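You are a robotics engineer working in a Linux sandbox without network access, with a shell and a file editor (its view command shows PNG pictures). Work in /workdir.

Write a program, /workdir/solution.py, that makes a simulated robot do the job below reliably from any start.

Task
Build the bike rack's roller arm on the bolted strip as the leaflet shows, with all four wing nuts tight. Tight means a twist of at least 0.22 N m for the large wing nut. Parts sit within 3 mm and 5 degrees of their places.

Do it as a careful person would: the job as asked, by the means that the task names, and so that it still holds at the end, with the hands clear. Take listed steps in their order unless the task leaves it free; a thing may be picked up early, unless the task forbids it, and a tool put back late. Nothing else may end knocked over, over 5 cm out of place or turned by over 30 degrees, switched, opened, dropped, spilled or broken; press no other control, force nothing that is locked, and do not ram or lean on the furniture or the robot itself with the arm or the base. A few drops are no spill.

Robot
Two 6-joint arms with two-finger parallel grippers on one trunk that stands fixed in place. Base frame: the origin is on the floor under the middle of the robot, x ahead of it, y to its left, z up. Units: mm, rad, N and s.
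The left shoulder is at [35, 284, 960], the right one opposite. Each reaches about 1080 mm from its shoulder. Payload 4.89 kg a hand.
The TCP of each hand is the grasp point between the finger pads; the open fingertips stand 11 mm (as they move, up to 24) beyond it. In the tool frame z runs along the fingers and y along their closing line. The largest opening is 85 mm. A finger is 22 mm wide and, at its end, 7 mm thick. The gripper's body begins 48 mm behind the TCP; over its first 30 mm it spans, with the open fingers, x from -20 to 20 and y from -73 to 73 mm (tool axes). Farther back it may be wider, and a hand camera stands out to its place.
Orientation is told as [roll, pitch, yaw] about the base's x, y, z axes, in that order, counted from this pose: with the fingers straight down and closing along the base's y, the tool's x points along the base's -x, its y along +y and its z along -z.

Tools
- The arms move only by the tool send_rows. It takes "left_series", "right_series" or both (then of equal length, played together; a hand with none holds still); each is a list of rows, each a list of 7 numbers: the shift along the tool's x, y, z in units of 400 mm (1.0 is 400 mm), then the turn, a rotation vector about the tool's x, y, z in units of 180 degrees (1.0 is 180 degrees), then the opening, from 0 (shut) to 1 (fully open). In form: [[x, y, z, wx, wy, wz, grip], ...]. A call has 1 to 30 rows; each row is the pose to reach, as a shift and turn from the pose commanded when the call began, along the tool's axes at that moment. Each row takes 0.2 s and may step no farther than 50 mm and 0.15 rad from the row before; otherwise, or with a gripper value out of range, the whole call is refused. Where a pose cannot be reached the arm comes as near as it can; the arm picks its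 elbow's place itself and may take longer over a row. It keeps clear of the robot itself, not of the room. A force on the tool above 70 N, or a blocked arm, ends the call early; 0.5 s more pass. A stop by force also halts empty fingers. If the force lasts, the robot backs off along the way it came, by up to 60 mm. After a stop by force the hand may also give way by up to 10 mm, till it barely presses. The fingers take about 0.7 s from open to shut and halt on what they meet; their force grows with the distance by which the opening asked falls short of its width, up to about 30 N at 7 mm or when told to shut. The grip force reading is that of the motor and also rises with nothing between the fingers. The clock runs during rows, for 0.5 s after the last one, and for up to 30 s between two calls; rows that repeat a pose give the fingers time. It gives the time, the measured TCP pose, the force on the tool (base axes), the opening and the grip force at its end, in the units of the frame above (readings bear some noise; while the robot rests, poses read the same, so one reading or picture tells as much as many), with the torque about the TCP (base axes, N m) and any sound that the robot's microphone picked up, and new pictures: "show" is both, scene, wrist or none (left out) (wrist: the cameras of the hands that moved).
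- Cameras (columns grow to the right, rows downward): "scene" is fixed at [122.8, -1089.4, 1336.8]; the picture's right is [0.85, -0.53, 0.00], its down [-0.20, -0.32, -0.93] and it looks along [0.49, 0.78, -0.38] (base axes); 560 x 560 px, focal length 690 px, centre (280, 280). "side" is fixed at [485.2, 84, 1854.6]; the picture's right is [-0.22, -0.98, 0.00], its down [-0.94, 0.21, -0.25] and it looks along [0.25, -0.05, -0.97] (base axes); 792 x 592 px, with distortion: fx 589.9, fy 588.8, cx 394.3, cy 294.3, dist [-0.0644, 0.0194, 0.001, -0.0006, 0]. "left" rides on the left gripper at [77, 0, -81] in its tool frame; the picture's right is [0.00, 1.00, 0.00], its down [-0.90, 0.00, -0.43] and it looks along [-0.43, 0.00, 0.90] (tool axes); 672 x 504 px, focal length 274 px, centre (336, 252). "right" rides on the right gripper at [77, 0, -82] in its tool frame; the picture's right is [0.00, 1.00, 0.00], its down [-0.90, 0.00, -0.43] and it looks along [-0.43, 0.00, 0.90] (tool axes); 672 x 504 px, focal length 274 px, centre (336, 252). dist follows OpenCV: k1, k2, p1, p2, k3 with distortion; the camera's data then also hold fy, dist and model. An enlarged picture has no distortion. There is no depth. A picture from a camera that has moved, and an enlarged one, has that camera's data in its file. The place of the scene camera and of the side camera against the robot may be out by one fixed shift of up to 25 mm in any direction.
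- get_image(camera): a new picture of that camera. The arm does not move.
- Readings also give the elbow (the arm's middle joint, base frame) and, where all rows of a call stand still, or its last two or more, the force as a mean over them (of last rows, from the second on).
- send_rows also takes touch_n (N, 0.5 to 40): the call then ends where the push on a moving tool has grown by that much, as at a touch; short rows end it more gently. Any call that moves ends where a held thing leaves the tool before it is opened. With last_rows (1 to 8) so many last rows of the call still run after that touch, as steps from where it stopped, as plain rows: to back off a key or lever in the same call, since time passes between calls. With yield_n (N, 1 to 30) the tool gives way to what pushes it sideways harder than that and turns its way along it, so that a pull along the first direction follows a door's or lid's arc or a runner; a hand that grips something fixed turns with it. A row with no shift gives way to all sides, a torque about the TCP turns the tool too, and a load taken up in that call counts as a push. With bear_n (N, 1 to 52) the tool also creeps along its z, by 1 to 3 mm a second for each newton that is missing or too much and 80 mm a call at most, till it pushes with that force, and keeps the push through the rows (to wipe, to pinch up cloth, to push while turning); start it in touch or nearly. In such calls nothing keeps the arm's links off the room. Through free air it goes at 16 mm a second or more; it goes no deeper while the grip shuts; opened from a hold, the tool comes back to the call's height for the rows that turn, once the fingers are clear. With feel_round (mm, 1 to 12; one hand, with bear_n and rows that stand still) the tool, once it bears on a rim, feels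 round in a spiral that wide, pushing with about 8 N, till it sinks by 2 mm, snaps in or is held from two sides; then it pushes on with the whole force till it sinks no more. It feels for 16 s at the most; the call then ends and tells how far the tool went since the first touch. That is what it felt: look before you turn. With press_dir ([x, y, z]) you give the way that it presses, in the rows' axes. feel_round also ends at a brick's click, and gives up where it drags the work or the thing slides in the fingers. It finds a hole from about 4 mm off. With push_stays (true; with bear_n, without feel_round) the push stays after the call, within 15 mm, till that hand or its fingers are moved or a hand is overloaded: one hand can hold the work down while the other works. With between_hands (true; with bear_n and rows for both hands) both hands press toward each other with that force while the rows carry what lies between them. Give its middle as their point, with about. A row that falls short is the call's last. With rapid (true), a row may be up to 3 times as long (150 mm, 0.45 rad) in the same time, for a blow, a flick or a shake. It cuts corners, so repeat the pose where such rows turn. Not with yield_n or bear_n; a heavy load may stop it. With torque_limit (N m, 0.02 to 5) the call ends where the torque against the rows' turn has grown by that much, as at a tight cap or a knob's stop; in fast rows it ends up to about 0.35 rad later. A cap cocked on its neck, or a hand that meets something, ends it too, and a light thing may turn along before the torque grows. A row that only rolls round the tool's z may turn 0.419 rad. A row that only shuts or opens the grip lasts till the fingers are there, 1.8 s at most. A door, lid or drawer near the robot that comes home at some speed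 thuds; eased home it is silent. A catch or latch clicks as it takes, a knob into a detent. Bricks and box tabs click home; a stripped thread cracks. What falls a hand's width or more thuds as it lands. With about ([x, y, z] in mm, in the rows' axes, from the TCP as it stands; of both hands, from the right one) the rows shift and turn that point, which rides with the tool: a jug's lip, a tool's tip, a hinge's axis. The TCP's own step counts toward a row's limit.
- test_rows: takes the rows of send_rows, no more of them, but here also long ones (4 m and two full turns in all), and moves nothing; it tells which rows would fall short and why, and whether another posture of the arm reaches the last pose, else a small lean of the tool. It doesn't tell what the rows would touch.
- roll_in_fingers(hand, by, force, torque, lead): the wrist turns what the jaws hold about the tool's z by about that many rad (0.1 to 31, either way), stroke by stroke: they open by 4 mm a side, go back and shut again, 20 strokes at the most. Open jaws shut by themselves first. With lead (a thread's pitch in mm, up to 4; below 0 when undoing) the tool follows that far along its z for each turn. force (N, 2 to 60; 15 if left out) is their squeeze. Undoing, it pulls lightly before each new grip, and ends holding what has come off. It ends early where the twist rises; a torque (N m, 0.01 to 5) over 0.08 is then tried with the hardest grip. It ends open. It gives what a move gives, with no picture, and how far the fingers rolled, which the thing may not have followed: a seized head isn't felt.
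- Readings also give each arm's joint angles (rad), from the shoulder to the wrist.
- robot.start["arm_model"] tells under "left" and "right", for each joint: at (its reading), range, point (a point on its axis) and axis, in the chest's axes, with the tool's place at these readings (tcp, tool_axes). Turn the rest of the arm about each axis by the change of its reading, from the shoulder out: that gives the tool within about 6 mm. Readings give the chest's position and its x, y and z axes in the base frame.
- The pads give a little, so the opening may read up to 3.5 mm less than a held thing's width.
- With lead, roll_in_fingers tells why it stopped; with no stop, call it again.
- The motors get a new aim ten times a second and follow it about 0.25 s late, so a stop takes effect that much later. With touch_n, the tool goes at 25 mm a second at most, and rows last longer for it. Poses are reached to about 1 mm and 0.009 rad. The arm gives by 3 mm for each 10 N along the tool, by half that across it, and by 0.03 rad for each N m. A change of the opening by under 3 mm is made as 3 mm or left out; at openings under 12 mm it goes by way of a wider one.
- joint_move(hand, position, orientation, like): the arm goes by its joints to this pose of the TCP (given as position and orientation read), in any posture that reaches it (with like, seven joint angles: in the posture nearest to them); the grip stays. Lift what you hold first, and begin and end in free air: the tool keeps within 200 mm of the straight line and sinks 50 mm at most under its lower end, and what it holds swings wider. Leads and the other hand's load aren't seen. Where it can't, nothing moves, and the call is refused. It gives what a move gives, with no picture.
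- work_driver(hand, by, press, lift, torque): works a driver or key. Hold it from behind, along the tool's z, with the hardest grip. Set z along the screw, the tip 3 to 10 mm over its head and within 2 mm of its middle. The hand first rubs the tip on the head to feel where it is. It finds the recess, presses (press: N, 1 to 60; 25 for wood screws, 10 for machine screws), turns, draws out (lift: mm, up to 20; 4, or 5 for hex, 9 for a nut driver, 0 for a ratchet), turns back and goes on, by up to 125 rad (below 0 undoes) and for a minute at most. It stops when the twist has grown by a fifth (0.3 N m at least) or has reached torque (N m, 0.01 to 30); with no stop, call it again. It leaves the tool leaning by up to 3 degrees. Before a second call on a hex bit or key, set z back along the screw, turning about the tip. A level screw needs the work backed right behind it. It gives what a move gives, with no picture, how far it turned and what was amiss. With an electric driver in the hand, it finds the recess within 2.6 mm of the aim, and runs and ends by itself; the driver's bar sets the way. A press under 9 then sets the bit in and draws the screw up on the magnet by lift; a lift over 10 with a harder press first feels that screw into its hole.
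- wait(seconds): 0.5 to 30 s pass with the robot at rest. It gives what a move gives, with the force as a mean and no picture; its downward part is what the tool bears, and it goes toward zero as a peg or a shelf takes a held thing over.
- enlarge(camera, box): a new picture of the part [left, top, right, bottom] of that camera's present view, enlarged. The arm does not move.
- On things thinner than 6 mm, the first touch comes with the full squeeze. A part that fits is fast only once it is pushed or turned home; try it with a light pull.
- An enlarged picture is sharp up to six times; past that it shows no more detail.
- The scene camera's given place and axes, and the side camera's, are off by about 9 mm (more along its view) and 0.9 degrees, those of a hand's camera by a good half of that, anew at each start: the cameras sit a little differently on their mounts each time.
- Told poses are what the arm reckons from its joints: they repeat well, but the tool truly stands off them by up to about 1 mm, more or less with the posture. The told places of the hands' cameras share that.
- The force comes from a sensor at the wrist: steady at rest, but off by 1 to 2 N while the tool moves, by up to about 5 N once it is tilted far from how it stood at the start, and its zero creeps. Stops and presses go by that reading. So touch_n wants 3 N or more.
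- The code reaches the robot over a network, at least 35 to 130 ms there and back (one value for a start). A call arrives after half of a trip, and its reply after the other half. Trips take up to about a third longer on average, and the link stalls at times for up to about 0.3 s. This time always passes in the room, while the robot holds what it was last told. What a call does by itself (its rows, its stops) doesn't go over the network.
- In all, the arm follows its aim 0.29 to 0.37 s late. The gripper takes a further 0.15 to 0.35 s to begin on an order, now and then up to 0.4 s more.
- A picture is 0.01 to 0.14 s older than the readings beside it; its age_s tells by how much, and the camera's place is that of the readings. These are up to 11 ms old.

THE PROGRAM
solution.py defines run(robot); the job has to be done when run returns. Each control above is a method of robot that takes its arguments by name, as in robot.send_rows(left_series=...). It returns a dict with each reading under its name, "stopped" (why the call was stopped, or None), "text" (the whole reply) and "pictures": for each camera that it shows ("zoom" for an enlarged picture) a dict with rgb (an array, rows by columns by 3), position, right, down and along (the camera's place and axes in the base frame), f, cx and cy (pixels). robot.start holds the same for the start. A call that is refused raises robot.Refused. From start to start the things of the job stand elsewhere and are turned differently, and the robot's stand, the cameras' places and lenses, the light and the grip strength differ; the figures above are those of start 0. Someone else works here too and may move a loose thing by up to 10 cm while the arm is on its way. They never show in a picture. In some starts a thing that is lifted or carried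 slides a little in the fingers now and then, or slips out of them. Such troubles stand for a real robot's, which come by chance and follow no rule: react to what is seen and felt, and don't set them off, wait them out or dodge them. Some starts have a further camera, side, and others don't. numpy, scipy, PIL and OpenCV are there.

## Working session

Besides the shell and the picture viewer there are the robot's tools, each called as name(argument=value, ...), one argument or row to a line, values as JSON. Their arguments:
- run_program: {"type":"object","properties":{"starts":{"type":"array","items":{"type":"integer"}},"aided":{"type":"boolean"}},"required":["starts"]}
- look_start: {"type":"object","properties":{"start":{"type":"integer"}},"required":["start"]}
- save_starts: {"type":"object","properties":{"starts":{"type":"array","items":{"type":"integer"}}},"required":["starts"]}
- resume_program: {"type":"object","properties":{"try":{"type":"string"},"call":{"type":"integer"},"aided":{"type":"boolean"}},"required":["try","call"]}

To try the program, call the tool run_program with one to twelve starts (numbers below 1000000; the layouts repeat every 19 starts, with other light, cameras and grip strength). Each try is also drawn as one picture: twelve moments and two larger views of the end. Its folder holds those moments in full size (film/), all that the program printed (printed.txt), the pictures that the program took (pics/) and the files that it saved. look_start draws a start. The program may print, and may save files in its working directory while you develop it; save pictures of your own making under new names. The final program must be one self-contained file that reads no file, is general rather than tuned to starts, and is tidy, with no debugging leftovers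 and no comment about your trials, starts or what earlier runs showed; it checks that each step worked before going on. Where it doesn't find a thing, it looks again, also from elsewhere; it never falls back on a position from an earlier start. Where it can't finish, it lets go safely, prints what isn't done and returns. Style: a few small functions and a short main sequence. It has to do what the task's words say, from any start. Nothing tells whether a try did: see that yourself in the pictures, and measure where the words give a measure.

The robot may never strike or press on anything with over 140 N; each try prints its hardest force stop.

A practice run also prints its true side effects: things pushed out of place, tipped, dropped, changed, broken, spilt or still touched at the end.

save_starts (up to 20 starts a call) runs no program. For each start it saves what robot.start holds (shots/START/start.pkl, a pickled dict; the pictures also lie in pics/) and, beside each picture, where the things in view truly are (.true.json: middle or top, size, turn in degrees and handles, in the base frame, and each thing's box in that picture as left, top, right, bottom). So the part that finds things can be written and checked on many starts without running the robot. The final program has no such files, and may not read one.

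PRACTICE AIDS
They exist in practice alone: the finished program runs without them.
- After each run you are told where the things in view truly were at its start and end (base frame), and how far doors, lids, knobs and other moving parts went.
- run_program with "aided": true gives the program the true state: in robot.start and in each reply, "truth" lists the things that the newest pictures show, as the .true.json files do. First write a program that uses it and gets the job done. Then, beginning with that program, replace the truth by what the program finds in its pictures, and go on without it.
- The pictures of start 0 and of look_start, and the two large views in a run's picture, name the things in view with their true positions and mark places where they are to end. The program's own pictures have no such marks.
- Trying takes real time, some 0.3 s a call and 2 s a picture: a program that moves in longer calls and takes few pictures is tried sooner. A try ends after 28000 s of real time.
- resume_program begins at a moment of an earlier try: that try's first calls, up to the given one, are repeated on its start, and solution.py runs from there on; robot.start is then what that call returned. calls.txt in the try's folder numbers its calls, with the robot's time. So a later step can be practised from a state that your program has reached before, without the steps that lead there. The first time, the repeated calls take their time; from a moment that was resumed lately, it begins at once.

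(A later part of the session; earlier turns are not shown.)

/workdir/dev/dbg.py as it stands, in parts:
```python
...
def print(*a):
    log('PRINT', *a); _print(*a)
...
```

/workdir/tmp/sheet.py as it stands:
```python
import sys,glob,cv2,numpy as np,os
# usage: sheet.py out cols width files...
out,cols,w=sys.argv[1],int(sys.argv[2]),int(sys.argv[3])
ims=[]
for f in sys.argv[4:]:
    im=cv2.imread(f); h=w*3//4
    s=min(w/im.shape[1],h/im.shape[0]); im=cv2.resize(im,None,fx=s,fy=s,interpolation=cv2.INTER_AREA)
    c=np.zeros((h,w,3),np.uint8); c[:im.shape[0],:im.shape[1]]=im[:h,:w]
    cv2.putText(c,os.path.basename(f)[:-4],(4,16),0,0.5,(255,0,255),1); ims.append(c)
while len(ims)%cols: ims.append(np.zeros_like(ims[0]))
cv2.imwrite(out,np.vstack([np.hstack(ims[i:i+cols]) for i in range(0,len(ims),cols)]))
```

run_program(
  starts=[171,172,173,174,175,176,177,178,179,180,181,182],
)

```text
start 171: the program ran to its end; ended at 1424 s after 609 calls; force stops 0; side effects: none; picture: runs/028_start171/film.png
truly, at the start (base frame, mm): tyre flange middle [864.0, 449.0, 755.0], turned -12.0 degrees; tyre flange middle [645.0, 376.0, 756.0], turned 98.0 degrees; oiled roller middle [704.0, 74.0, 782.0], turned -45.0 degrees; tyre flange middle [778.0, 444.0, 756.0], turned 74.0 degrees; tyre flange middle [716.0, 355.0, 756.0], turned 101.0 degrees; oiled roller middle [762.0, 165.0, 782.0], turned -85.0 degrees; short spacer middle [683.0, -68.0, 767.0], turned -25.0 degrees; short spacer middle [749.0, -363.0, 767.0], turned 145.0 degrees; short spacer middle [930.0, -441.0, 767.0], turned 2.0 degrees; short spacer middle [751.0, -455.0, 767.0], turned -22.0 degrees; tyre fork middle [892.0, 315.0, 771.0], turned -90.0 degrees; cover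 strip middle [920.0, -15.0, 771.0], turned -90.0 degrees; wide washer middle [820.0, -250.0, 765.0], turned -90.0 degrees; wide washer middle [820.0, -305.0, 765.0], turned -90.0 degrees; wide washer middle [820.0, -360.0, 765.0], turned -90.0 degrees; wide washer middle [820.0, -415.0, 765.0], turned -90.0 degrees
truly, at the end (base frame, mm): tyre flange middle [820.0, -155.0, 839.0], turned -98.0 degrees; tyre flange middle [820.0, -156.0, 771.0], turned -142.0 degrees; oiled roller middle [821.0, -156.0, 805.0], turned -59.0 degrees; tyre flange middle [821.0, 127.0, 839.0], turned 44.0 degrees; tyre flange middle [820.0, 127.0, 771.0], turned 92.0 degrees; oiled roller middle [822.0, 127.0, 805.0], turned -86.0 degrees; short spacer middle [820.0, 31.0, 782.0], turned 1.0 degrees; short spacer middle [820.0, -59.0, 782.0], turned 134.0 degrees; short spacer middle [821.0, 31.0, 828.0], turned -1.0 degrees; short spacer middle [821.0, -60.0, 828.0], turned 0.0 degrees; tyre fork middle [787.0, -15.0, 805.0], turned -90.0 degrees; cover strip middle [820.0, -15.0, 851.0], turned -90.0 degrees; wide washer middle [821.0, 126.0, 860.0], turned -171.0 degrees; wide washer middle [820.0, 30.0, 860.0], turned -92.0 degrees; wide washer middle [820.0, -59.0, 860.0], turned -73.0 degrees; wide washer middle [820.0, -156.0, 860.0], turned -93.0 degrees
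The roller arm is built and its wing nuts are tight.

start 172: the program ran to its end; ended at 1379 s after 604 calls; force stops 0; side effects: none; picture: runs/028_start172/film.png
truly, at the start (base frame, mm): tyre flange middle [728.0, 294.0, 756.0], turned 54.0 degrees; tyre flange middle [829.0, 287.0, 756.0], turned -1.0 degrees; oiled roller middle [650.0, -18.0, 782.0], turned 73.0 degrees; tyre flange middle [592.0, 157.0, 756.0], turned 46.0 degrees; tyre flange middle [617.0, -84.0, 756.0], turned -18.0 degrees; oiled roller middle [714.0, -25.0, 782.0], turned -1.0 degrees; short spacer middle [825.0, -397.0, 767.0], turned -78.0 degrees; short spacer middle [836.0, -548.0, 767.0], turned 6.0 degrees; short spacer middle [855.0, -457.0, 767.0], turned -90.0 degrees; short spacer middle [887.0, -614.0, 767.0], turned -171.0 degrees; tyre fork middle [842.0, 165.0, 771.0], turned -90.0 degrees; cover strip middle [870.0, -165.0, 771.0], turned -90.0 degrees; wide washer middle [770.0, -400.0, 765.0], turned -90.0 degrees; wide washer middle [770.0, -455.0, 765.0], turned -90.0 degrees; wide washer middle [770.0, -510.0, 765.0], turned -90.0 degrees; wide washer middle [770.0, -565.0, 765.0], turned -90.0 degrees
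truly, at the end (base frame, mm): tyre flange middle [770.0, -305.0, 839.0], turned 174.0 degrees; tyre flange middle [770.0, -22.0, 839.0], turned -32.0 degrees; oiled roller middle [770.0, -306.0, 805.0], turned 45.0 degrees; tyre flange middle [769.0, -306.0, 771.0], turned 9.0 degrees; tyre flange middle [770.0, -22.0, 771.0], turned -26.0 degrees; oiled roller middle [770.0, -22.0, 805.0], turned -9.0 degrees; short spacer middle [770.0, -119.0, 782.0], turned -46.0 degrees; short spacer middle [771.0, -119.0, 828.0], turned 45.0 degrees; short spacer middle [770.0, -210.0, 782.0], turned -90.0 degrees; short spacer middle [770.0, -209.0, 828.0], turned -135.0 degrees; tyre fork middle [737.0, -164.0, 805.0], turned -90.0 degrees; cover strip middle [770.0, -164.0, 851.0], turned -91.0 degrees; wide washer middle [771.0, -23.0, 860.0], turned 179.0 degrees; wide washer middle [771.0, -119.0, 860.0], turned -74.0 degrees; wide washer middle [770.0, -210.0, 860.0], turned -74.0 degrees; wide washer middle [770.0, -306.0, 860.0], turned -64.0 degrees
The roller arm is built and its wing nuts are tight.

start 173: the program ran to its end; ended at 1319 s after 607 calls; force stops 0; side effects: none; picture: runs/028_start173/film.png
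truly, at the start (base frame, mm): tyre flange middle [564.0, 284.0, 756.0], turned 64.0 degrees; tyre flange middle [664.0, 276.0, 756.0], turned -15.0 degrees; oiled roller middle [658.0, -83.0, 782.0], turned 68.0 degrees; tyre flange middle [547.0, 197.0, 756.0], turned -13.0 degrees; tyre flange middle [705.0, 202.0, 756.0], turned -74.0 degrees; oiled roller middle [639.0, -23.0, 782.0], turned -133.0 degrees; short spacer middle [541.0, -434.0, 767.0], turned 159.0 degrees; short spacer middle [796.0, -592.0, 767.0], turned 105.0 degrees; short spacer middle [805.0, -457.0, 767.0], turned -90.0 degrees; short spacer middle [661.0, -449.0, 767.0], turned 173.0 degrees; tyre fork middle [792.0, 165.0, 771.0], turned -90.0 degrees; cover strip middle [820.0, -165.0, 771.0], turned -90.0 degrees; wide washer middle [720.0, -400.0, 765.0], turned -90.0 degrees; wide washer middle [720.0, -455.0, 765.0], turned -90.0 degrees; wide washer middle [720.0, -510.0, 765.0], turned -90.0 degrees; wide washer middle [720.0, -565.0, 765.0], turned -90.0 degrees
truly, at the end (base frame, mm): tyre flange middle [720.0, -307.0, 839.0], turned 19.0 degrees; tyre flange middle [721.0, -24.0, 839.0], turned -43.0 degrees; oiled roller middle [721.0, -308.0, 805.0], turned 52.0 degrees; tyre flange middle [720.0, -307.0, 771.0], turned -45.0 degrees; tyre flange middle [721.0, -24.0, 771.0], turned -94.0 degrees; oiled roller middle [721.0, -24.0, 805.0], turned -132.0 degrees; short spacer middle [720.0, -120.0, 828.0], turned -180.0 degrees; short spacer middle [720.0, -211.0, 828.0], turned 135.0 degrees; short spacer middle [720.0, -211.0, 782.0], turned -92.0 degrees; short spacer middle [721.0, -120.0, 782.0], turned -179.0 degrees; tyre fork middle [688.0, -166.0, 805.0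], turned -90.0 degrees; cover strip middle [721.0, -165.0, 851.0], turned -90.0 degrees; wide washer middle [721.0, -24.0, 860.0], turned -33.0 degrees; wide washer middle [720.0, -120.0, 860.0], turned -96.0 degrees; wide washer middle [721.0, -210.0, 860.0], turned -73.0 degrees; wide washer middle [720.0, -307.0, 860.0], turned -27.0 degrees
Trying again: the spacer is not where it was.
The roller arm is built and its wing nuts are tight.

start 174: the program ran to its end; ended at 1377 s after 599 calls; force stops 0; side effects: none; picture: runs/028_start174/film.png
truly, at the start (base frame, mm): tyre flange middle [544.0, 172.0, 756.0], turned -69.0 degrees; tyre flange middle [670.0, 389.0, 756.0], turned -54.0 degrees; oiled roller middle [651.0, 110.0, 782.0], turned 18.0 degrees; tyre flange middle [577.0, 92.0, 756.0], turned 174.0 degrees; tyre flange middle [559.0, 340.0, 756.0], turned -4.0 degrees; oiled roller middle [795.0, 140.0, 782.0], turned 122.0 degrees; short spacer middle [585.0, -222.0, 767.0], turned 57.0 degrees; short spacer middle [671.0, -414.0, 767.0], turned 160.0 degrees; short spacer middle [782.0, -378.0, 767.0], turned -161.0 degrees; short spacer middle [848.0, -500.0, 767.0], turned -167.0 degrees; tyre fork middle [792.0, 265.0, 771.0], turned -90.0 degrees; cover strip middle [820.0, -65.0, 771.0], turned -90.0 degrees; wide washer middle [720.0, -300.0, 765.0], turned -90.0 degrees; wide washer middle [720.0, -355.0, 765.0], turned -90.0 degrees; wide washer middle [720.0, -410.0, 765.0], turned -90.0 degrees; wide washer middle [720.0, -465.0, 765.0], turned -90.0 degrees
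truly, at the end (base frame, mm): tyre flange middle [720.0, -207.0, 771.0], turned -138.0 degrees; tyre flange middle [720.0, -206.0, 839.0], turned 5.0 degrees; oiled roller middle [721.0, 77.0, 805.0], turned 20.0 degrees; tyre flange middle [721.0, 77.0, 771.0], turned 173.0 degrees; tyre flange middle [721.0, 77.0, 839.0], turned -29.0 degrees; oiled roller middle [720.0, -206.0, 805.0], turned -163.0 degrees; short spacer middle [720.0, -20.0, 782.0], turned 45.0 degrees; short spacer middle [721.0, -20.0, 828.0], turned -180.0 degrees; short spacer middle [720.0, -110.0, 782.0], turned -137.0 degrees; short spacer middle [721.0, -110.0, 828.0], turned -135.0 degrees; tyre fork middle [687.0, -65.0, 805.0], turned -90.0 degrees; cover strip middle [719.0, -65.0, 851.0], turned -90.0 degrees; wide washer middle [721.0, 76.0, 860.0], turned -144.0 degrees; wide washer middle [720.0, -20.0, 860.0], turned -92.0 degrees; wide washer middle [720.0, -110.0, 860.0], turned -72.0 degrees; wide washer middle [720.0, -206.0, 860.0], turned -93.0 degrees
The roller arm is built and its wing nuts are tight.

start 175: the program ran to its end; ended at 1462 s after 640 calls; force stops 0; side effects: none; picture: runs/028_start175/film.png
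truly, at the start (base frame, mm): tyre flange middle [826.0, 315.0, 756.0], turned 22.0 degrees; tyre flange middle [737.0, 245.0, 756.0], turned -170.0 degrees; oiled roller middle [689.0, 67.0, 782.0], turned -70.0 degrees; tyre flange middle [636.0, 315.0, 756.0], turned 28.0 degrees; tyre flange middle [891.0, 412.0, 756.0], turned -43.0 degrees; oiled roller middle [719.0, 175.0, 782.0], turned 27.0 degrees; short spacer middle [623.0, -137.0, 763.0], turned -142.0 degrees; short spacer middle [905.0, -369.0, 767.0], turned -90.0 degrees; short spacer middle [929.0, -283.0, 767.0], turned -31.0 degrees; short spacer middle [909.0, -463.0, 767.0], turned 136.0 degrees; tyre fork middle [892.0, 315.0, 771.0], turned -90.0 degrees; cover strip middle [920.0, -15.0, 771.0], turned -90.0 degrees; wide washer middle [820.0, -250.0, 765.0], turned -90.0 degrees; wide washer middle [820.0, -305.0, 765.0], turned -90.0 degrees; wide washer middle [820.0, -360.0, 765.0], turned -90.0 degrees; wide washer middle [820.0, -415.0, 765.0], turned -90.0 degrees
truly, at the end (base frame, mm): tyre flange middle [821.0, 127.0, 839.0], turned -80.0 degrees; tyre flange middle [820.0, 127.0, 771.0], turned 151.0 degrees; oiled roller middle [821.0, -156.0, 805.0], turned -78.0 degrees; tyre flange middle [820.0, -156.0, 771.0], turned 120.0 degrees; tyre flange middle [820.0, -156.0, 839.0], turned 150.0 degrees; oiled roller middle [822.0, 126.0, 805.0], turned 27.0 degrees; short spacer middle [820.0, -60.0, 828.0], turned 135.0 degrees; short spacer middle [819.0, -59.0, 782.0], turned -90.0 degrees; short spacer middle [821.0, 30.0, 782.0], turned -45.0 degrees; short spacer middle [820.0, 30.0, 828.0], turned 134.0 degrees; tyre fork middle [788.0, -15.0, 805.0], turned -90.0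 degrees; cover strip middle [820.0, -15.0, 851.0], turned -90.0 degrees; wide washer middle [821.0, 127.0, 860.0], turned 180.0 degrees; wide washer middle [821.0, 30.0, 860.0], turned -87.0 degrees; wide washer middle [820.0, -60.0, 860.0], turned -73.0 degrees; wide washer middle [820.0, -156.0, 860.0], turned -95.0 degrees
Trying again: the nut is not where it was.
The roller arm is built and its wing nuts are tight.

start 176: the program ran to its end; ended at 1423 s after 618 calls; force stops 0; side effects: none; picture: runs/028_start176/film.png
truly, at the start (base frame, mm): tyre flange middle [499.0, 384.0, 756.0], turned 123.0 degrees; tyre flange middle [528.0, 81.0, 756.0], turned -171.0 degrees; oiled roller middle [649.0, 167.0, 782.0], turned 37.0 degrees; tyre flange middle [674.0, 358.0, 756.0], turned -166.0 degrees; tyre flange middle [523.0, 284.0, 756.0], turned 11.0 degrees; oiled roller middle [614.0, 98.0, 782.0], turned 26.0 degrees; short spacer middle [510.0, -184.0, 767.0], turned -59.0 degrees; short spacer middle [801.0, -414.0, 767.0], turned -45.0 degrees; short spacer middle [523.0, -476.0, 767.0], turned 87.0 degrees; short spacer middle [587.0, -492.0, 767.0], turned 56.0 degrees; tyre fork middle [742.0, 265.0, 771.0], turned -90.0 degrees; cover strip middle [770.0, -65.0, 771.0], turned -90.0 degrees; wide washer middle [670.0, -300.0, 765.0], turned -90.0 degrees; wide washer middle [670.0, -355.0, 765.0], turned -90.0 degrees; wide washer middle [670.0, -410.0, 765.0], turned -90.0 degrees; wide washer middle [670.0, -465.0, 765.0], turned -90.0 degrees
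truly, at the end (base frame, mm): tyre flange middle [670.0, -206.0, 839.0], turned 74.0 degrees; tyre flange middle [670.0, 77.0, 771.0], turned 173.0 degrees; oiled roller middle [670.0, -206.0, 805.0], turned 14.0 degrees; tyre flange middle [671.0, 77.0, 839.0], turned -163.0 degrees; tyre flange middle [669.0, -207.0, 771.0], turned -30.0 degrees; oiled roller middle [671.0, 77.0, 805.0], turned 12.0 degrees; short spacer middle [671.0, -20.0, 782.0], turned -45.0 degrees; short spacer middle [670.0, -110.0, 782.0], turned -44.0 degrees; short spacer middle [670.0, -110.0, 828.0], turned 90.0 degrees; short spacer middle [671.0, -20.0, 828.0], turned 135.0 degrees; tyre fork middle [637.0, -64.0, 805.0], turned -90.0 degrees; cover strip middle [669.0, -64.0, 851.0], turned -90.0 degrees; wide washer middle [671.0, 77.0, 860.0], turned 180.0 degrees; wide washer middle [669.0, -20.0, 860.0], turned -94.0 degrees; wide washer middle [670.0, -110.0, 860.0], turned -73.0 degrees; wide washer middle [670.0, -206.0, 860.0], turned -72.0 degrees
The roller arm is built and its wing nuts are tight.

start 177: the program ran to its end; ended at 1486 s after 630 calls; force stops 0; side effects: none; picture: runs/028_start177/film.png
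truly, at the start (base frame, mm): tyre flange middle [614.0, 268.0, 756.0], turned 29.0 degrees; tyre flange middle [490.0, 370.0, 756.0], turned 34.0 degrees; oiled roller middle [602.0, 45.0, 782.0], turned 135.0 degrees; tyre flange middle [738.0, 386.0, 756.0], turned -147.0 degrees; tyre flange middle [491.0, 243.0, 756.0], turned 53.0 degrees; oiled roller middle [546.0, 100.0, 782.0], turned -90.0 degrees; short spacer middle [557.0, -253.0, 767.0], turned 151.0 degrees; short spacer middle [755.0, -419.0, 767.0], turned -90.0 degrees; short spacer middle [755.0, -357.0, 767.0], turned -90.0 degrees; short spacer middle [747.0, -511.0, 767.0], turned 85.0 degrees; tyre fork middle [742.0, 265.0, 771.0], turned -90.0 degrees; cover strip middle [770.0, -65.0, 771.0], turned -90.0 degrees; wide washer middle [670.0, -300.0, 765.0], turned -90.0 degrees; wide washer middle [670.0, -355.0, 765.0], turned -90.0 degrees; wide washer middle [670.0, -410.0, 765.0], turned -90.0 degrees; wide washer middle [670.0, -465.0, 765.0], turned -90.0 degrees
truly, at the end (base frame, mm): tyre flange middle [671.0, 77.0, 771.0], turned 15.0 degrees; tyre flange middle [670.0, -206.0, 839.0], turned -13.0 degrees; oiled roller middle [671.0, 78.0, 805.0], turned 138.0 degrees; tyre flange middle [670.0, 77.0, 839.0], turned 180.0 degrees; tyre flange middle [670.0, -207.0, 771.0], turned 8.0 degrees; oiled roller middle [670.0, -206.0, 805.0], turned -104.0 degrees; short spacer middle [670.0, -20.0, 782.0], turned 179.0 degrees; short spacer middle [670.0, -20.0, 828.0], turned -45.0 degrees; short spacer middle [669.0, -110.0, 782.0], turned -46.0 degrees; short spacer middle [670.0, -109.0, 828.0], turned 90.0 degrees; tyre fork middle [637.0, -64.0, 805.0], turned -90.0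 degrees; cover strip middle [670.0, -64.0, 851.0], turned -90.0 degrees; wide washer middle [671.0, 77.0, 860.0], turned -139.0 degrees; wide washer middle [670.0, -19.0, 860.0], turned -59.0 degrees; wide washer middle [669.0, -109.0, 860.0], turned -59.0 degrees; wide washer middle [670.0, -206.0, 860.0], turned -91.0 degrees
The roller arm is built and its wing nuts are tight.

start 178: the program ran to its end; ended at 1436 s after 601 calls; force stops 0; side effects: none; picture: runs/028_start178/film.png
truly, at the start (base frame, mm): tyre flange middle [693.0, 453.0, 753.0], turned -172.0 degrees; tyre flange middle [809.0, 374.0, 756.0], turned -73.0 degrees; oiled roller middle [876.0, 198.0, 782.0], turned 96.0 degrees; tyre flange middle [765.0, 289.0, 756.0], turned -46.0 degrees; tyre flange middle [676.0, 104.0, 756.0], turned -136.0 degrees; oiled roller middle [694.0, 222.0, 782.0], turned -145.0 degrees; short spacer middle [905.0, -245.0, 767.0], turned -90.0 degrees; short spacer middle [894.0, -370.0, 767.0], turned -113.0 degrees; short spacer middle [752.0, -313.0, 767.0], turned -88.0 degrees; short spacer middle [932.0, -307.0, 767.0], turned 52.0 degrees; tyre fork middle [892.0, 315.0, 771.0], turned -90.0 degrees; cover strip middle [920.0, -15.0, 771.0], turned -90.0 degrees; wide washer middle [820.0, -250.0, 765.0], turned -90.0 degrees; wide washer middle [820.0, -305.0, 765.0], turned -90.0 degrees; wide washer middle [820.0, -360.0, 765.0], turned -90.0 degrees; wide washer middle [820.0, -415.0, 765.0], turned -90.0 degrees
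truly, at the end (base frame, mm): tyre flange middle [820.0, -155.0, 839.0], turned 92.0 degrees; tyre flange middle [821.0, 127.0, 839.0], turned -88.0 degrees; oiled roller middle [821.0, 128.0, 805.0], turned 93.0 degrees; tyre flange middle [820.0, -156.0, 771.0], turned 92.0 degrees; tyre flange middle [821.0, 128.0, 771.0], turned -133.0 degrees; oiled roller middle [820.0, -155.0, 805.0], turned -165.0 degrees; short spacer middle [820.0, 31.0, 782.0], turned -90.0 degrees; short spacer middle [820.0, -59.0, 828.0], turned -90.0 degrees; short spacer middle [820.0, -59.0, 782.0], turned -90.0 degrees; short spacer middle [820.0, 31.0, 828.0], turned 45.0 degrees; tyre fork middle [787.0, -14.0, 805.0], turned -90.0 degrees; cover strip middle [820.0, -14.0, 851.0], turned -90.0 degrees; wide washer middle [821.0, 128.0, 860.0], turned -120.0 degrees; wide washer middle [820.0, 31.0, 860.0], turned -93.0 degrees; wide washer middle [820.0, -59.0, 860.0], turned -75.0 degrees; wide washer middle [819.0, -155.0, 860.0], turned -91.0 degrees
The roller arm is built and its wing nuts are tight.

start 179: the program ran to its end; ended at 1629 s after 657 calls; force stops 0; side effects: none; picture: runs/028_start179/film.png
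truly, at the start (base frame, mm): tyre flange middle [896.0, 478.0, 756.0], turned 92.0 degrees; tyre flange middle [813.0, 449.0, 756.0], turned 134.0 degrees; oiled roller middle [769.0, 207.0, 782.0], turned 1.0 degrees; tyre flange middle [663.0, 293.0, 756.0], turned -113.0 degrees; tyre flange middle [758.0, 356.0, 756.0], turned -76.0 degrees; oiled roller middle [730.0, 143.0, 782.0], turned 100.0 degrees; short spacer middle [731.0, -153.0, 767.0], turned 152.0 degrees; short spacer middle [669.0, -377.0, 767.0], turned -109.0 degrees; short spacer middle [738.0, -250.0, 767.0], turned -56.0 degrees; short spacer middle [896.0, -251.0, 767.0], turned -15.0 degrees; tyre fork middle [892.0, 365.0, 771.0], turned -90.0 degrees; cover strip middle [920.0, 35.0, 771.0], turned -90.0 degrees; wide washer middle [820.0, -200.0, 765.0], turned -90.0 degrees; wide washer middle [820.0, -255.0, 765.0], turned -90.0 degrees; wide washer middle [820.0, -310.0, 765.0], turned -90.0 degrees; wide washer middle [820.0, -365.0, 765.0], turned -90.0 degrees
truly, at the end (base frame, mm): tyre flange middle [820.0, -106.0, 839.0], turned -135.0 degrees; tyre flange middle [820.0, 177.0, 839.0], turned 134.0 degrees; oiled roller middle [821.0, 177.0, 805.0], turned -16.0 degrees; tyre flange middle [819.0, -106.0, 771.0], turned -43.0 degrees; tyre flange middle [821.0, 177.0, 771.0], turned -90.0 degrees; oiled roller middle [820.0, -106.0, 805.0], turned 87.0 degrees; short spacer middle [820.0, 80.0, 782.0], turned -180.0 degrees; short spacer middle [820.0, -10.0, 828.0], turned -90.0 degrees; short spacer middle [820.0, 81.0, 828.0], turned -135.0 degrees; short spacer middle [820.0, -9.0, 782.0], turned 0.0 degrees; tyre fork middle [788.0, 36.0, 805.0], turned -90.0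 degrees; cover strip middle [820.0, 36.0, 851.0], turned 89.0 degrees; wide washer middle [820.0, 177.0, 860.0], turned -89.0 degrees; wide washer middle [820.0, 81.0, 860.0], turned 178.0 degrees; wide washer middle [819.0, -10.0, 860.0], turned -63.0 degrees; wide washer middle [819.0, -106.0, 860.0], turned -94.0 degrees
Trying again: the nut left the fingers.
Trying again: the nut left the fingers.
The roller arm is built and its wing nuts are tight.

start 180: the program ran to its end; ended at 1380 s after 617 calls; force stops 0; side effects: none; picture: runs/028_start180/film.png
truly, at the start (base frame, mm): tyre flange middle [586.0, 315.0, 756.0], turned -100.0 degrees; tyre flange middle [699.0, 316.0, 756.0], turned -99.0 degrees; oiled roller middle [602.0, 43.0, 782.0], turned -103.0 degrees; tyre flange middle [555.0, -50.0, 756.0], turned 126.0 degrees; tyre flange middle [538.0, 37.0, 756.0], turned -81.0 degrees; oiled roller middle [766.0, 98.0, 782.0], turned 153.0 degrees; short spacer middle [522.0, -290.0, 763.0], turned 7.0 degrees; short spacer middle [559.0, -470.0, 767.0], turned -12.0 degrees; short spacer middle [841.0, -421.0, 767.0], turned -69.0 degrees; short spacer middle [852.0, -515.0, 767.0], turned 155.0 degrees; tyre fork middle [792.0, 215.0, 771.0], turned -90.0 degrees; cover strip middle [820.0, -115.0, 771.0], turned -90.0 degrees; wide washer middle [720.0, -350.0, 765.0], turned -90.0 degrees; wide washer middle [720.0, -405.0, 765.0], turned -90.0 degrees; wide washer middle [720.0, -460.0, 765.0], turned -90.0 degrees; wide washer middle [720.0, -515.0, 765.0], turned -90.0 degrees
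truly, at the end (base frame, mm): tyre flange middle [720.0, -256.0, 839.0], turned -104.0 degrees; tyre flange middle [721.0, 27.0, 839.0], turned -111.0 degrees; oiled roller middle [720.0, -257.0, 805.0], turned -138.0 degrees; tyre flange middle [721.0, 27.0, 771.0], turned 137.0 degrees; tyre flange middle [720.0, -257.0, 771.0], turned -103.0 degrees; oiled roller middle [721.0, 27.0, 805.0], turned 150.0 degrees; short spacer middle [721.0, -160.0, 828.0], turned 45.0 degrees; short spacer middle [720.0, -161.0, 782.0], turned 0.0 degrees; short spacer middle [720.0, -69.0, 782.0], turned -44.0 degrees; short spacer middle [721.0, -70.0, 828.0], turned 180.0 degrees; tyre fork middle [687.0, -114.0, 805.0], turned -90.0 degrees; cover strip middle [720.0, -115.0, 851.0], turned -90.0 degrees; wide washer middle [720.0, 26.0, 860.0], turned 180.0 degrees; wide washer middle [720.0, -70.0, 860.0], turned -88.0 degrees; wide washer middle [720.0, -160.0, 860.0], turned -77.0 degrees; wide washer middle [720.0, -257.0, 860.0], turned -91.0 degrees
The roller arm is built and its wing nuts are tight.

start 181: the program ran to its end; ended at 1484 s after 654 calls; force stops 0; side effects: none; picture: runs/028_start181/film.png
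truly, at the start (base frame, mm): tyre flange middle [751.0, 414.0, 756.0], turned -117.0 degrees; tyre flange middle [920.0, 433.0, 756.0], turned 150.0 degrees; oiled roller middle [795.0, 64.0, 782.0], turned 36.0 degrees; tyre flange middle [706.0, 310.0, 756.0], turned 18.0 degrees; tyre flange middle [838.0, 292.0, 756.0], turned 25.0 degrees; oiled roller middle [737.0, 185.0, 782.0], turned -96.0 degrees; short spacer middle [918.0, -246.0, 767.0], turned -108.0 degrees; short spacer middle [918.0, -366.0, 767.0], turned -17.0 degrees; short spacer middle [992.0, -293.0, 767.0], turned -78.0 degrees; short spacer middle [955.0, -431.0, 767.0], turned -90.0 degrees; tyre fork middle [942.0, 315.0, 771.0], turned -90.0 degrees; cover strip middle [970.0, -15.0, 771.0], turned -90.0 degrees; wide washer middle [870.0, -250.0, 765.0], turned -90.0 degrees; wide washer middle [870.0, -305.0, 765.0], turned -90.0 degrees; wide washer middle [870.0, -360.0, 765.0], turned -90.0 degrees; wide washer middle [870.0, -415.0, 765.0], turned -90.0 degrees
truly, at the end (base frame, mm): tyre flange middle [871.0, 127.0, 839.0], turned -151.0 degrees; tyre flange middle [870.0, -156.0, 839.0], turned -164.0 degrees; oiled roller middle [870.0, 126.0, 805.0], turned 55.0 degrees; tyre flange middle [869.0, -157.0, 771.0], turned 90.0 degrees; tyre flange middle [870.0, 127.0, 771.0], turned 12.0 degrees; oiled roller middle [870.0, -157.0, 805.0], turned -110.0 degrees; short spacer middle [869.0, 30.0, 782.0], turned 134.0 degrees; short spacer middle [869.0, -60.0, 782.0], turned 2.0 degrees; short spacer middle [870.0, 30.0, 828.0], turned -91.0 degrees; short spacer middle [869.0, -59.0, 828.0], turned -90.0 degrees; tyre fork middle [837.0, -15.0, 805.0], turned -90.0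 degrees; cover strip middle [869.0, -16.0, 851.0], turned -90.0 degrees; wide washer middle [871.0, 126.0, 860.0], turned -180.0 degrees; wide washer middle [871.0, 30.0, 860.0], turned 71.0 degrees; wide washer middle [870.0, -60.0, 860.0], turned -70.0 degrees; wide washer middle [870.0, -156.0, 860.0], turned -72.0 degrees
Trying again: the roller is not where it was.
Trying again: the flange left the fingers.
The roller arm is built and its wing nuts are tight.

start 182: the program ran to its end; ended at 1397 s after 620 calls; force stops 0; side effects: none; picture: runs/028_start182/film.png
truly, at the start (base frame, mm): tyre flange middle [613.0, 221.0, 756.0], turned 168.0 degrees; tyre flange middle [730.0, 447.0, 756.0], turned -114.0 degrees; oiled roller middle [640.0, 87.0, 782.0], turned -87.0 degrees; tyre flange middle [603.0, 434.0, 756.0], turned -169.0 degrees; tyre flange middle [702.0, 338.0, 756.0], turned 145.0 degrees; oiled roller middle [792.0, 210.0, 782.0], turned 47.0 degrees; short spacer middle [652.0, -153.0, 767.0], turned -172.0 degrees; short spacer middle [701.0, -387.0, 767.0], turned 3.0 degrees; short spacer middle [828.0, -391.0, 767.0], turned 21.0 degrees; short spacer middle [837.0, -453.0, 767.0], turned 150.0 degrees; tyre fork middle [842.0, 315.0, 771.0], turned -90.0 degrees; cover strip middle [870.0, -15.0, 771.0], turned -90.0 degrees; wide washer middle [770.0, -250.0, 765.0], turned -90.0 degrees; wide washer middle [770.0, -305.0, 765.0], turned -90.0 degrees; wide washer middle [770.0, -360.0, 765.0], turned -90.0 degrees; wide washer middle [770.0, -415.0, 765.0], turned -90.0 degrees
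truly, at the end (base frame, mm): tyre flange middle [770.0, 126.0, 771.0], turned 156.0 degrees; tyre flange middle [770.0, -156.0, 839.0], turned -88.0 degrees; oiled roller middle [770.0, -156.0, 805.0], turned -94.0 degrees; tyre flange middle [771.0, 127.0, 839.0], turned 164.0 degrees; tyre flange middle [769.0, -157.0, 771.0], turned -143.0 degrees; oiled roller middle [772.0, 127.0, 805.0], turned 30.0 degrees; short spacer middle [771.0, 31.0, 782.0], turned -135.0 degrees; short spacer middle [770.0, -61.0, 782.0], turned 0.0 degrees; short spacer middle [771.0, 30.0, 828.0], turned 135.0 degrees; short spacer middle [770.0, -60.0, 828.0], turned 180.0 degrees; tyre fork middle [738.0, -15.0, 805.0], turned -90.0 degrees; cover strip middle [770.0, -14.0, 851.0], turned -90.0 degrees; wide washer middle [770.0, 126.0, 860.0], turned -144.0 degrees; wide washer middle [770.0, 30.0, 860.0], turned -94.0 degrees; wide washer middle [770.0, -60.0, 860.0], turned -72.0 degrees; wide washer middle [769.0, -156.0, 860.0], turned -95.0 degrees
Trying again: the flange is not where it was.
The roller arm is built and its wing nuts are tight.
```

```bash
cd /workdir; for s in 171 172 173 174 175 176 177 178 179 180 181 182; do echo "== $s"; grep -E "STOP|SOUND|REFUSED|PRINT|tighten" runs/028_start$s/log.txt | grep -v STOPPED | cut -c1-130 | awk '{ if ($3=="tighten") printf "%s/%s/%s ", $4,$6,$10; else print "\n   " $0 }'; echo; done
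```

```text
== 171
True/70.5/0.73 True/74.9/0.73 True/75.6/0.79 True/77.3/0.73 True/6.4/0.78 True/5.4/0.87 True/1.1/0.98 True/5.0/0.77 
    607 1417.2 PRINT The roller arm is built and its wing nuts are tight.

== 172
True/84.6/0.75 True/45.3/0.71 True/78.5/0.74 True/74.5/0.71 True/4.7/0.76 True/5.1/0.84 True/1.7/1.05 True/4.7/0.80 
    602 1370.9 PRINT The roller arm is built and its wing nuts are tight.

== 173

    172  371.1 PRINT Trying again: the spacer is not where it was.
True/59.8/0.70 True/57.3/0.79 True/60.1/0.68 True/49.8/0.71 True/9.4/0.83 True/1.8/0.86 True/3.4/0.89 True/5.5/0.79 
    605 1311.8 PRINT The roller arm is built and its wing nuts are tight.

== 174
True/47.7/0.71 True/60.3/0.73 True/57.0/0.72 True/63.1/0.76 True/5.6/0.73 True/3.2/0.73 True/4.4/0.97 True/1.7/0.83 
    597 1370.3 PRINT The roller arm is built and its wing nuts are tight.

== 175

    306  695.6 PRINT Trying again: the nut is not where it was.
True/79.2/0.74 True/81.2/0.79 True/78.9/0.77 True/77.4/0.78 True/8.2/0.80 True/4.7/0.78 True/3.3/1.01 True/5.2/0.80 
    638 1454.8 PRINT The roller arm is built and its wing nuts are tight.

== 176
True/82.3/0.77 True/66.6/0.68 True/75.0/0.72 True/80.9/0.70 True/7.3/0.77 True/6.5/0.76 True/5.0/1.07 True/6.2/0.83 
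    616 1415.6 PRINT The roller arm is built and its wing nuts are tight.

== 177
True/78.9/0.71 True/77.0/0.73 True/80.3/0.79 True/53.7/0.76 True/8.5/0.80 True/5.3/0.75 True/1.4/1.05 True/5.8/0.80 
    628 1478.3 PRINT The roller arm is built and its wing nuts are tight.

== 178
True/75.2/0.72 True/48.6/0.72 True/79.0/0.75 True/47.0/0.72 True/8.9/0.76 True/4.3/0.78 True/3.4/1.04 True/6.3/0.77 
    599 1428.2 PRINT The roller arm is built and its wing nuts are tight.

== 179
True/83.7/0.74 True/69.9/0.71 True/52.2/0.75 
    526 1244.2 PRINT Trying again: the nut left the fingers.

    547 1299.2 PRINT Trying again: the nut left the fingers.
True/78.8/0.74 True/4.4/0.77 True/6.7/0.79 True/1.4/0.88 True/4.6/0.80 
    655 1622.1 PRINT The roller arm is built and its wing nuts are tight.

== 180
True/74.8/0.71 True/79.5/0.71 True/80.7/0.72 True/86.0/0.78 True/6.0/0.75 True/4.3/0.75 True/4.2/1.08 True/5.1/0.83 
    615 1372.6 PRINT The roller arm is built and its wing nuts are tight.

== 181

     54  145.8 PRINT Trying again: the roller is not where it was.

    102  245.2 PRINT Trying again: the flange left the fingers.
True/49.4/0.72 True/55.7/0.70 True/60.2/0.74 True/66.2/0.71 True/13.1/0.80 True/3.7/0.71 True/2.7/1.03 True/3.8/0.77 
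    652 1477.4 PRINT The roller arm is built and its wing nuts are tight.

== 182

    102  233.4 PRINT Trying again: the flange is not where it was.
True/78.5/0.74 True/75.0/0.73 True/83.4/0.65 True/74.1/0.75 True/7.2/0.74 True/2.6/0.78 True/2.7/0.99 True/5.6/0.84 
    618 1389.9 PRINT The roller arm is built and its wing nuts are tight.
```

View /workdir/runs/028_start179/film.png

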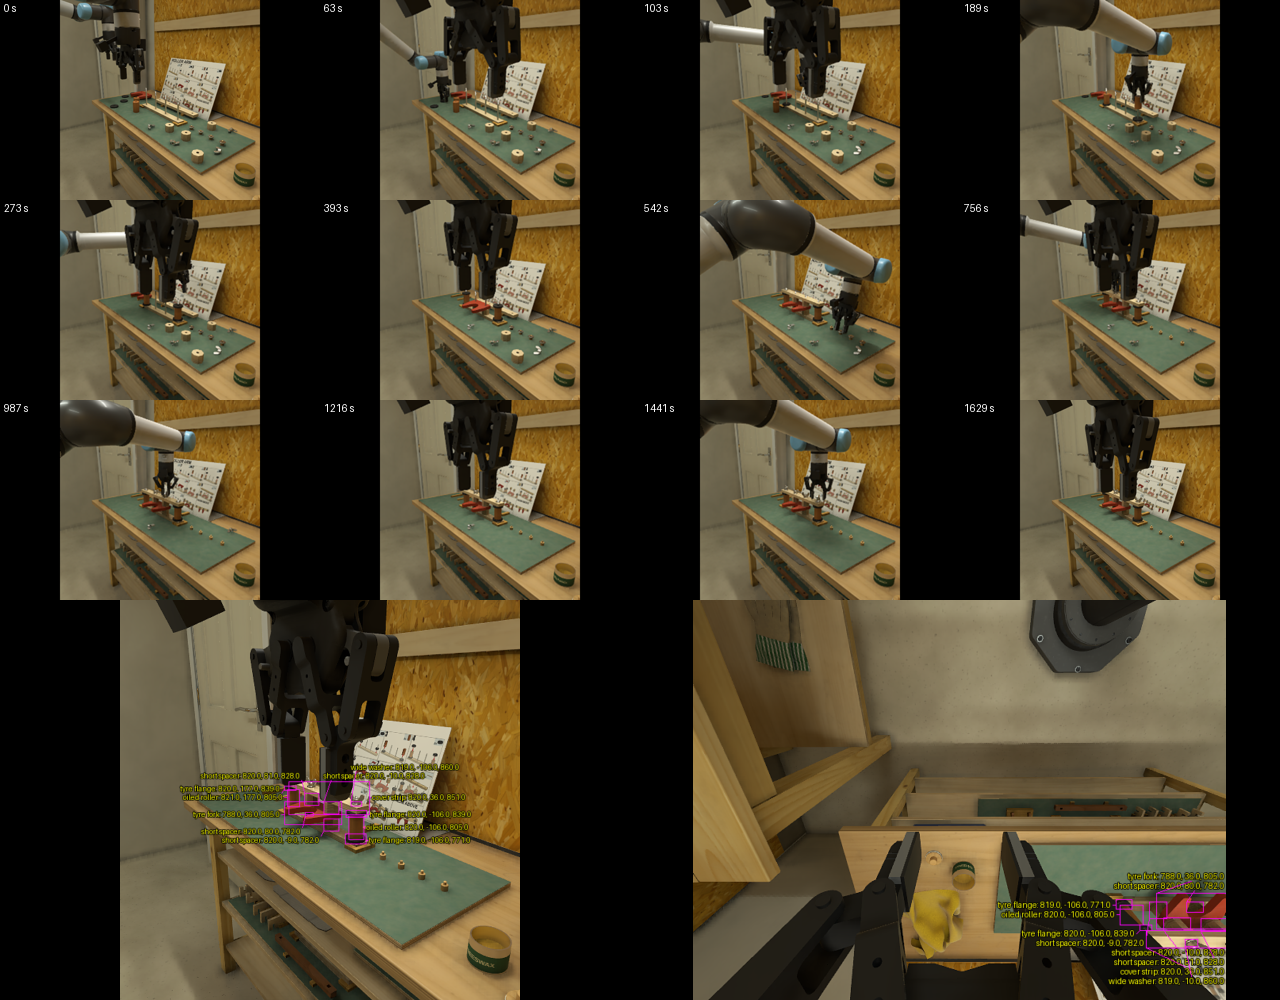

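```bash
cd /workdir; ls tmp | grep -i leaf; ls runs | head -20; ls runs/028_start179 runs/028_start179/pics | head -30; ls runs/028_start179/pics | tail -8
```

```text
002_start0
003_start5
004_start5
005_start5
006_start5
007_start5
008_start5
009_start5
010_start0
010_start10
010_start14
010_start17
011_start1
011_start11
011_start13
011_start15
011_start18
011_start2
011_start3
011_start4
runs/028_start179:
calls.txt
film
film.png
log.txt
pics
printed.txt
solution.py
states.pkl

runs/028_start179/pics:
000_left.json
000_left.png
000_right.json
000_right.png
000_scene.json
000_scene.png
000_side.json
000_side.png
004_zoom.json
004_zoom.png
006_zoom.json
006_zoom.png
007_zoom.json
007_zoom.png
008_zoom.json
008_zoom.png
009_zoom.json
009_zoom.png
014_zoom.json
622_zoom.json
622_zoom.png
625_zoom.json
625_zoom.png
627_zoom.json
627_zoom.png
634_zoom.json
634_zoom.png
```

```bash
cd /workdir && ls runs/001* runs/002_start0/pics runs/002_start0; ls tmp | head -50; df -h . | tail -1
```

```text
runs/002_start0:
calls.txt
film
film.png
pics
printed.txt
solution.py

runs/002_start0/pics:
000_left.json
000_left.png
000_right.json
000_right.png
000_scene.json
000_scene.png
000_side.json
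000_side.png
001_zoom.json
001_zoom.png
002_zoom.json
002_zoom.png
003_zoom.json
003_zoom.png
004_zoom.json
004_zoom.png
005_zoom.json
005_zoom.png
006_zoom.json
006_zoom.png
007_zoom.json
007_zoom.png
008_zoom.json
008_zoom.png
009_zoom.json
009_zoom.png
010_zoom.json
010_zoom.png
M5_0.npy
M5_21.npy
a.py
a.txt
b.txt
b3a.txt
cal.pkl
cal5_0.npy
cal5_21.npy
call.py
e.py
e1.py
e11.py
eye.pkl
hand.py
m_scene_0.png
m_scene_1.png
m_side_0.png
m_side_1.png
m_side_2.png
mont.py
o1.txt
o2.txt
old5.txt
p6a.txt
p6b.txt
padg.npy
s1.png
s2.png
sheet.py
slots
stock0.pkl
stock1.pkl
stock10.pkl
stock11.pkl
stock13.pkl
stock14.pkl
stock15.pkl
stock17.pkl
stock18.pkl
stock2.pkl
stock3.pkl
stock4.pkl
stock5.pkl
stock7.pkl
stock8.pkl
stock9.pkl
t.py
tab.py
/dev/vda        252G  7.9G   74G  10% /ls: cannot access 'runs/001*': No such file or directory
```

```bash
cd /workdir && python3 tmp/sheet.py tmp/leaf.png 4 380 runs/002_start0/pics/0{01,02,03,04,05,06,07,08,09,10}_zoom.png && python3 -c "
from PIL import Image; print(Image.open('tmp/leaf.png').size)"
```

```text
(1520, 855)
```

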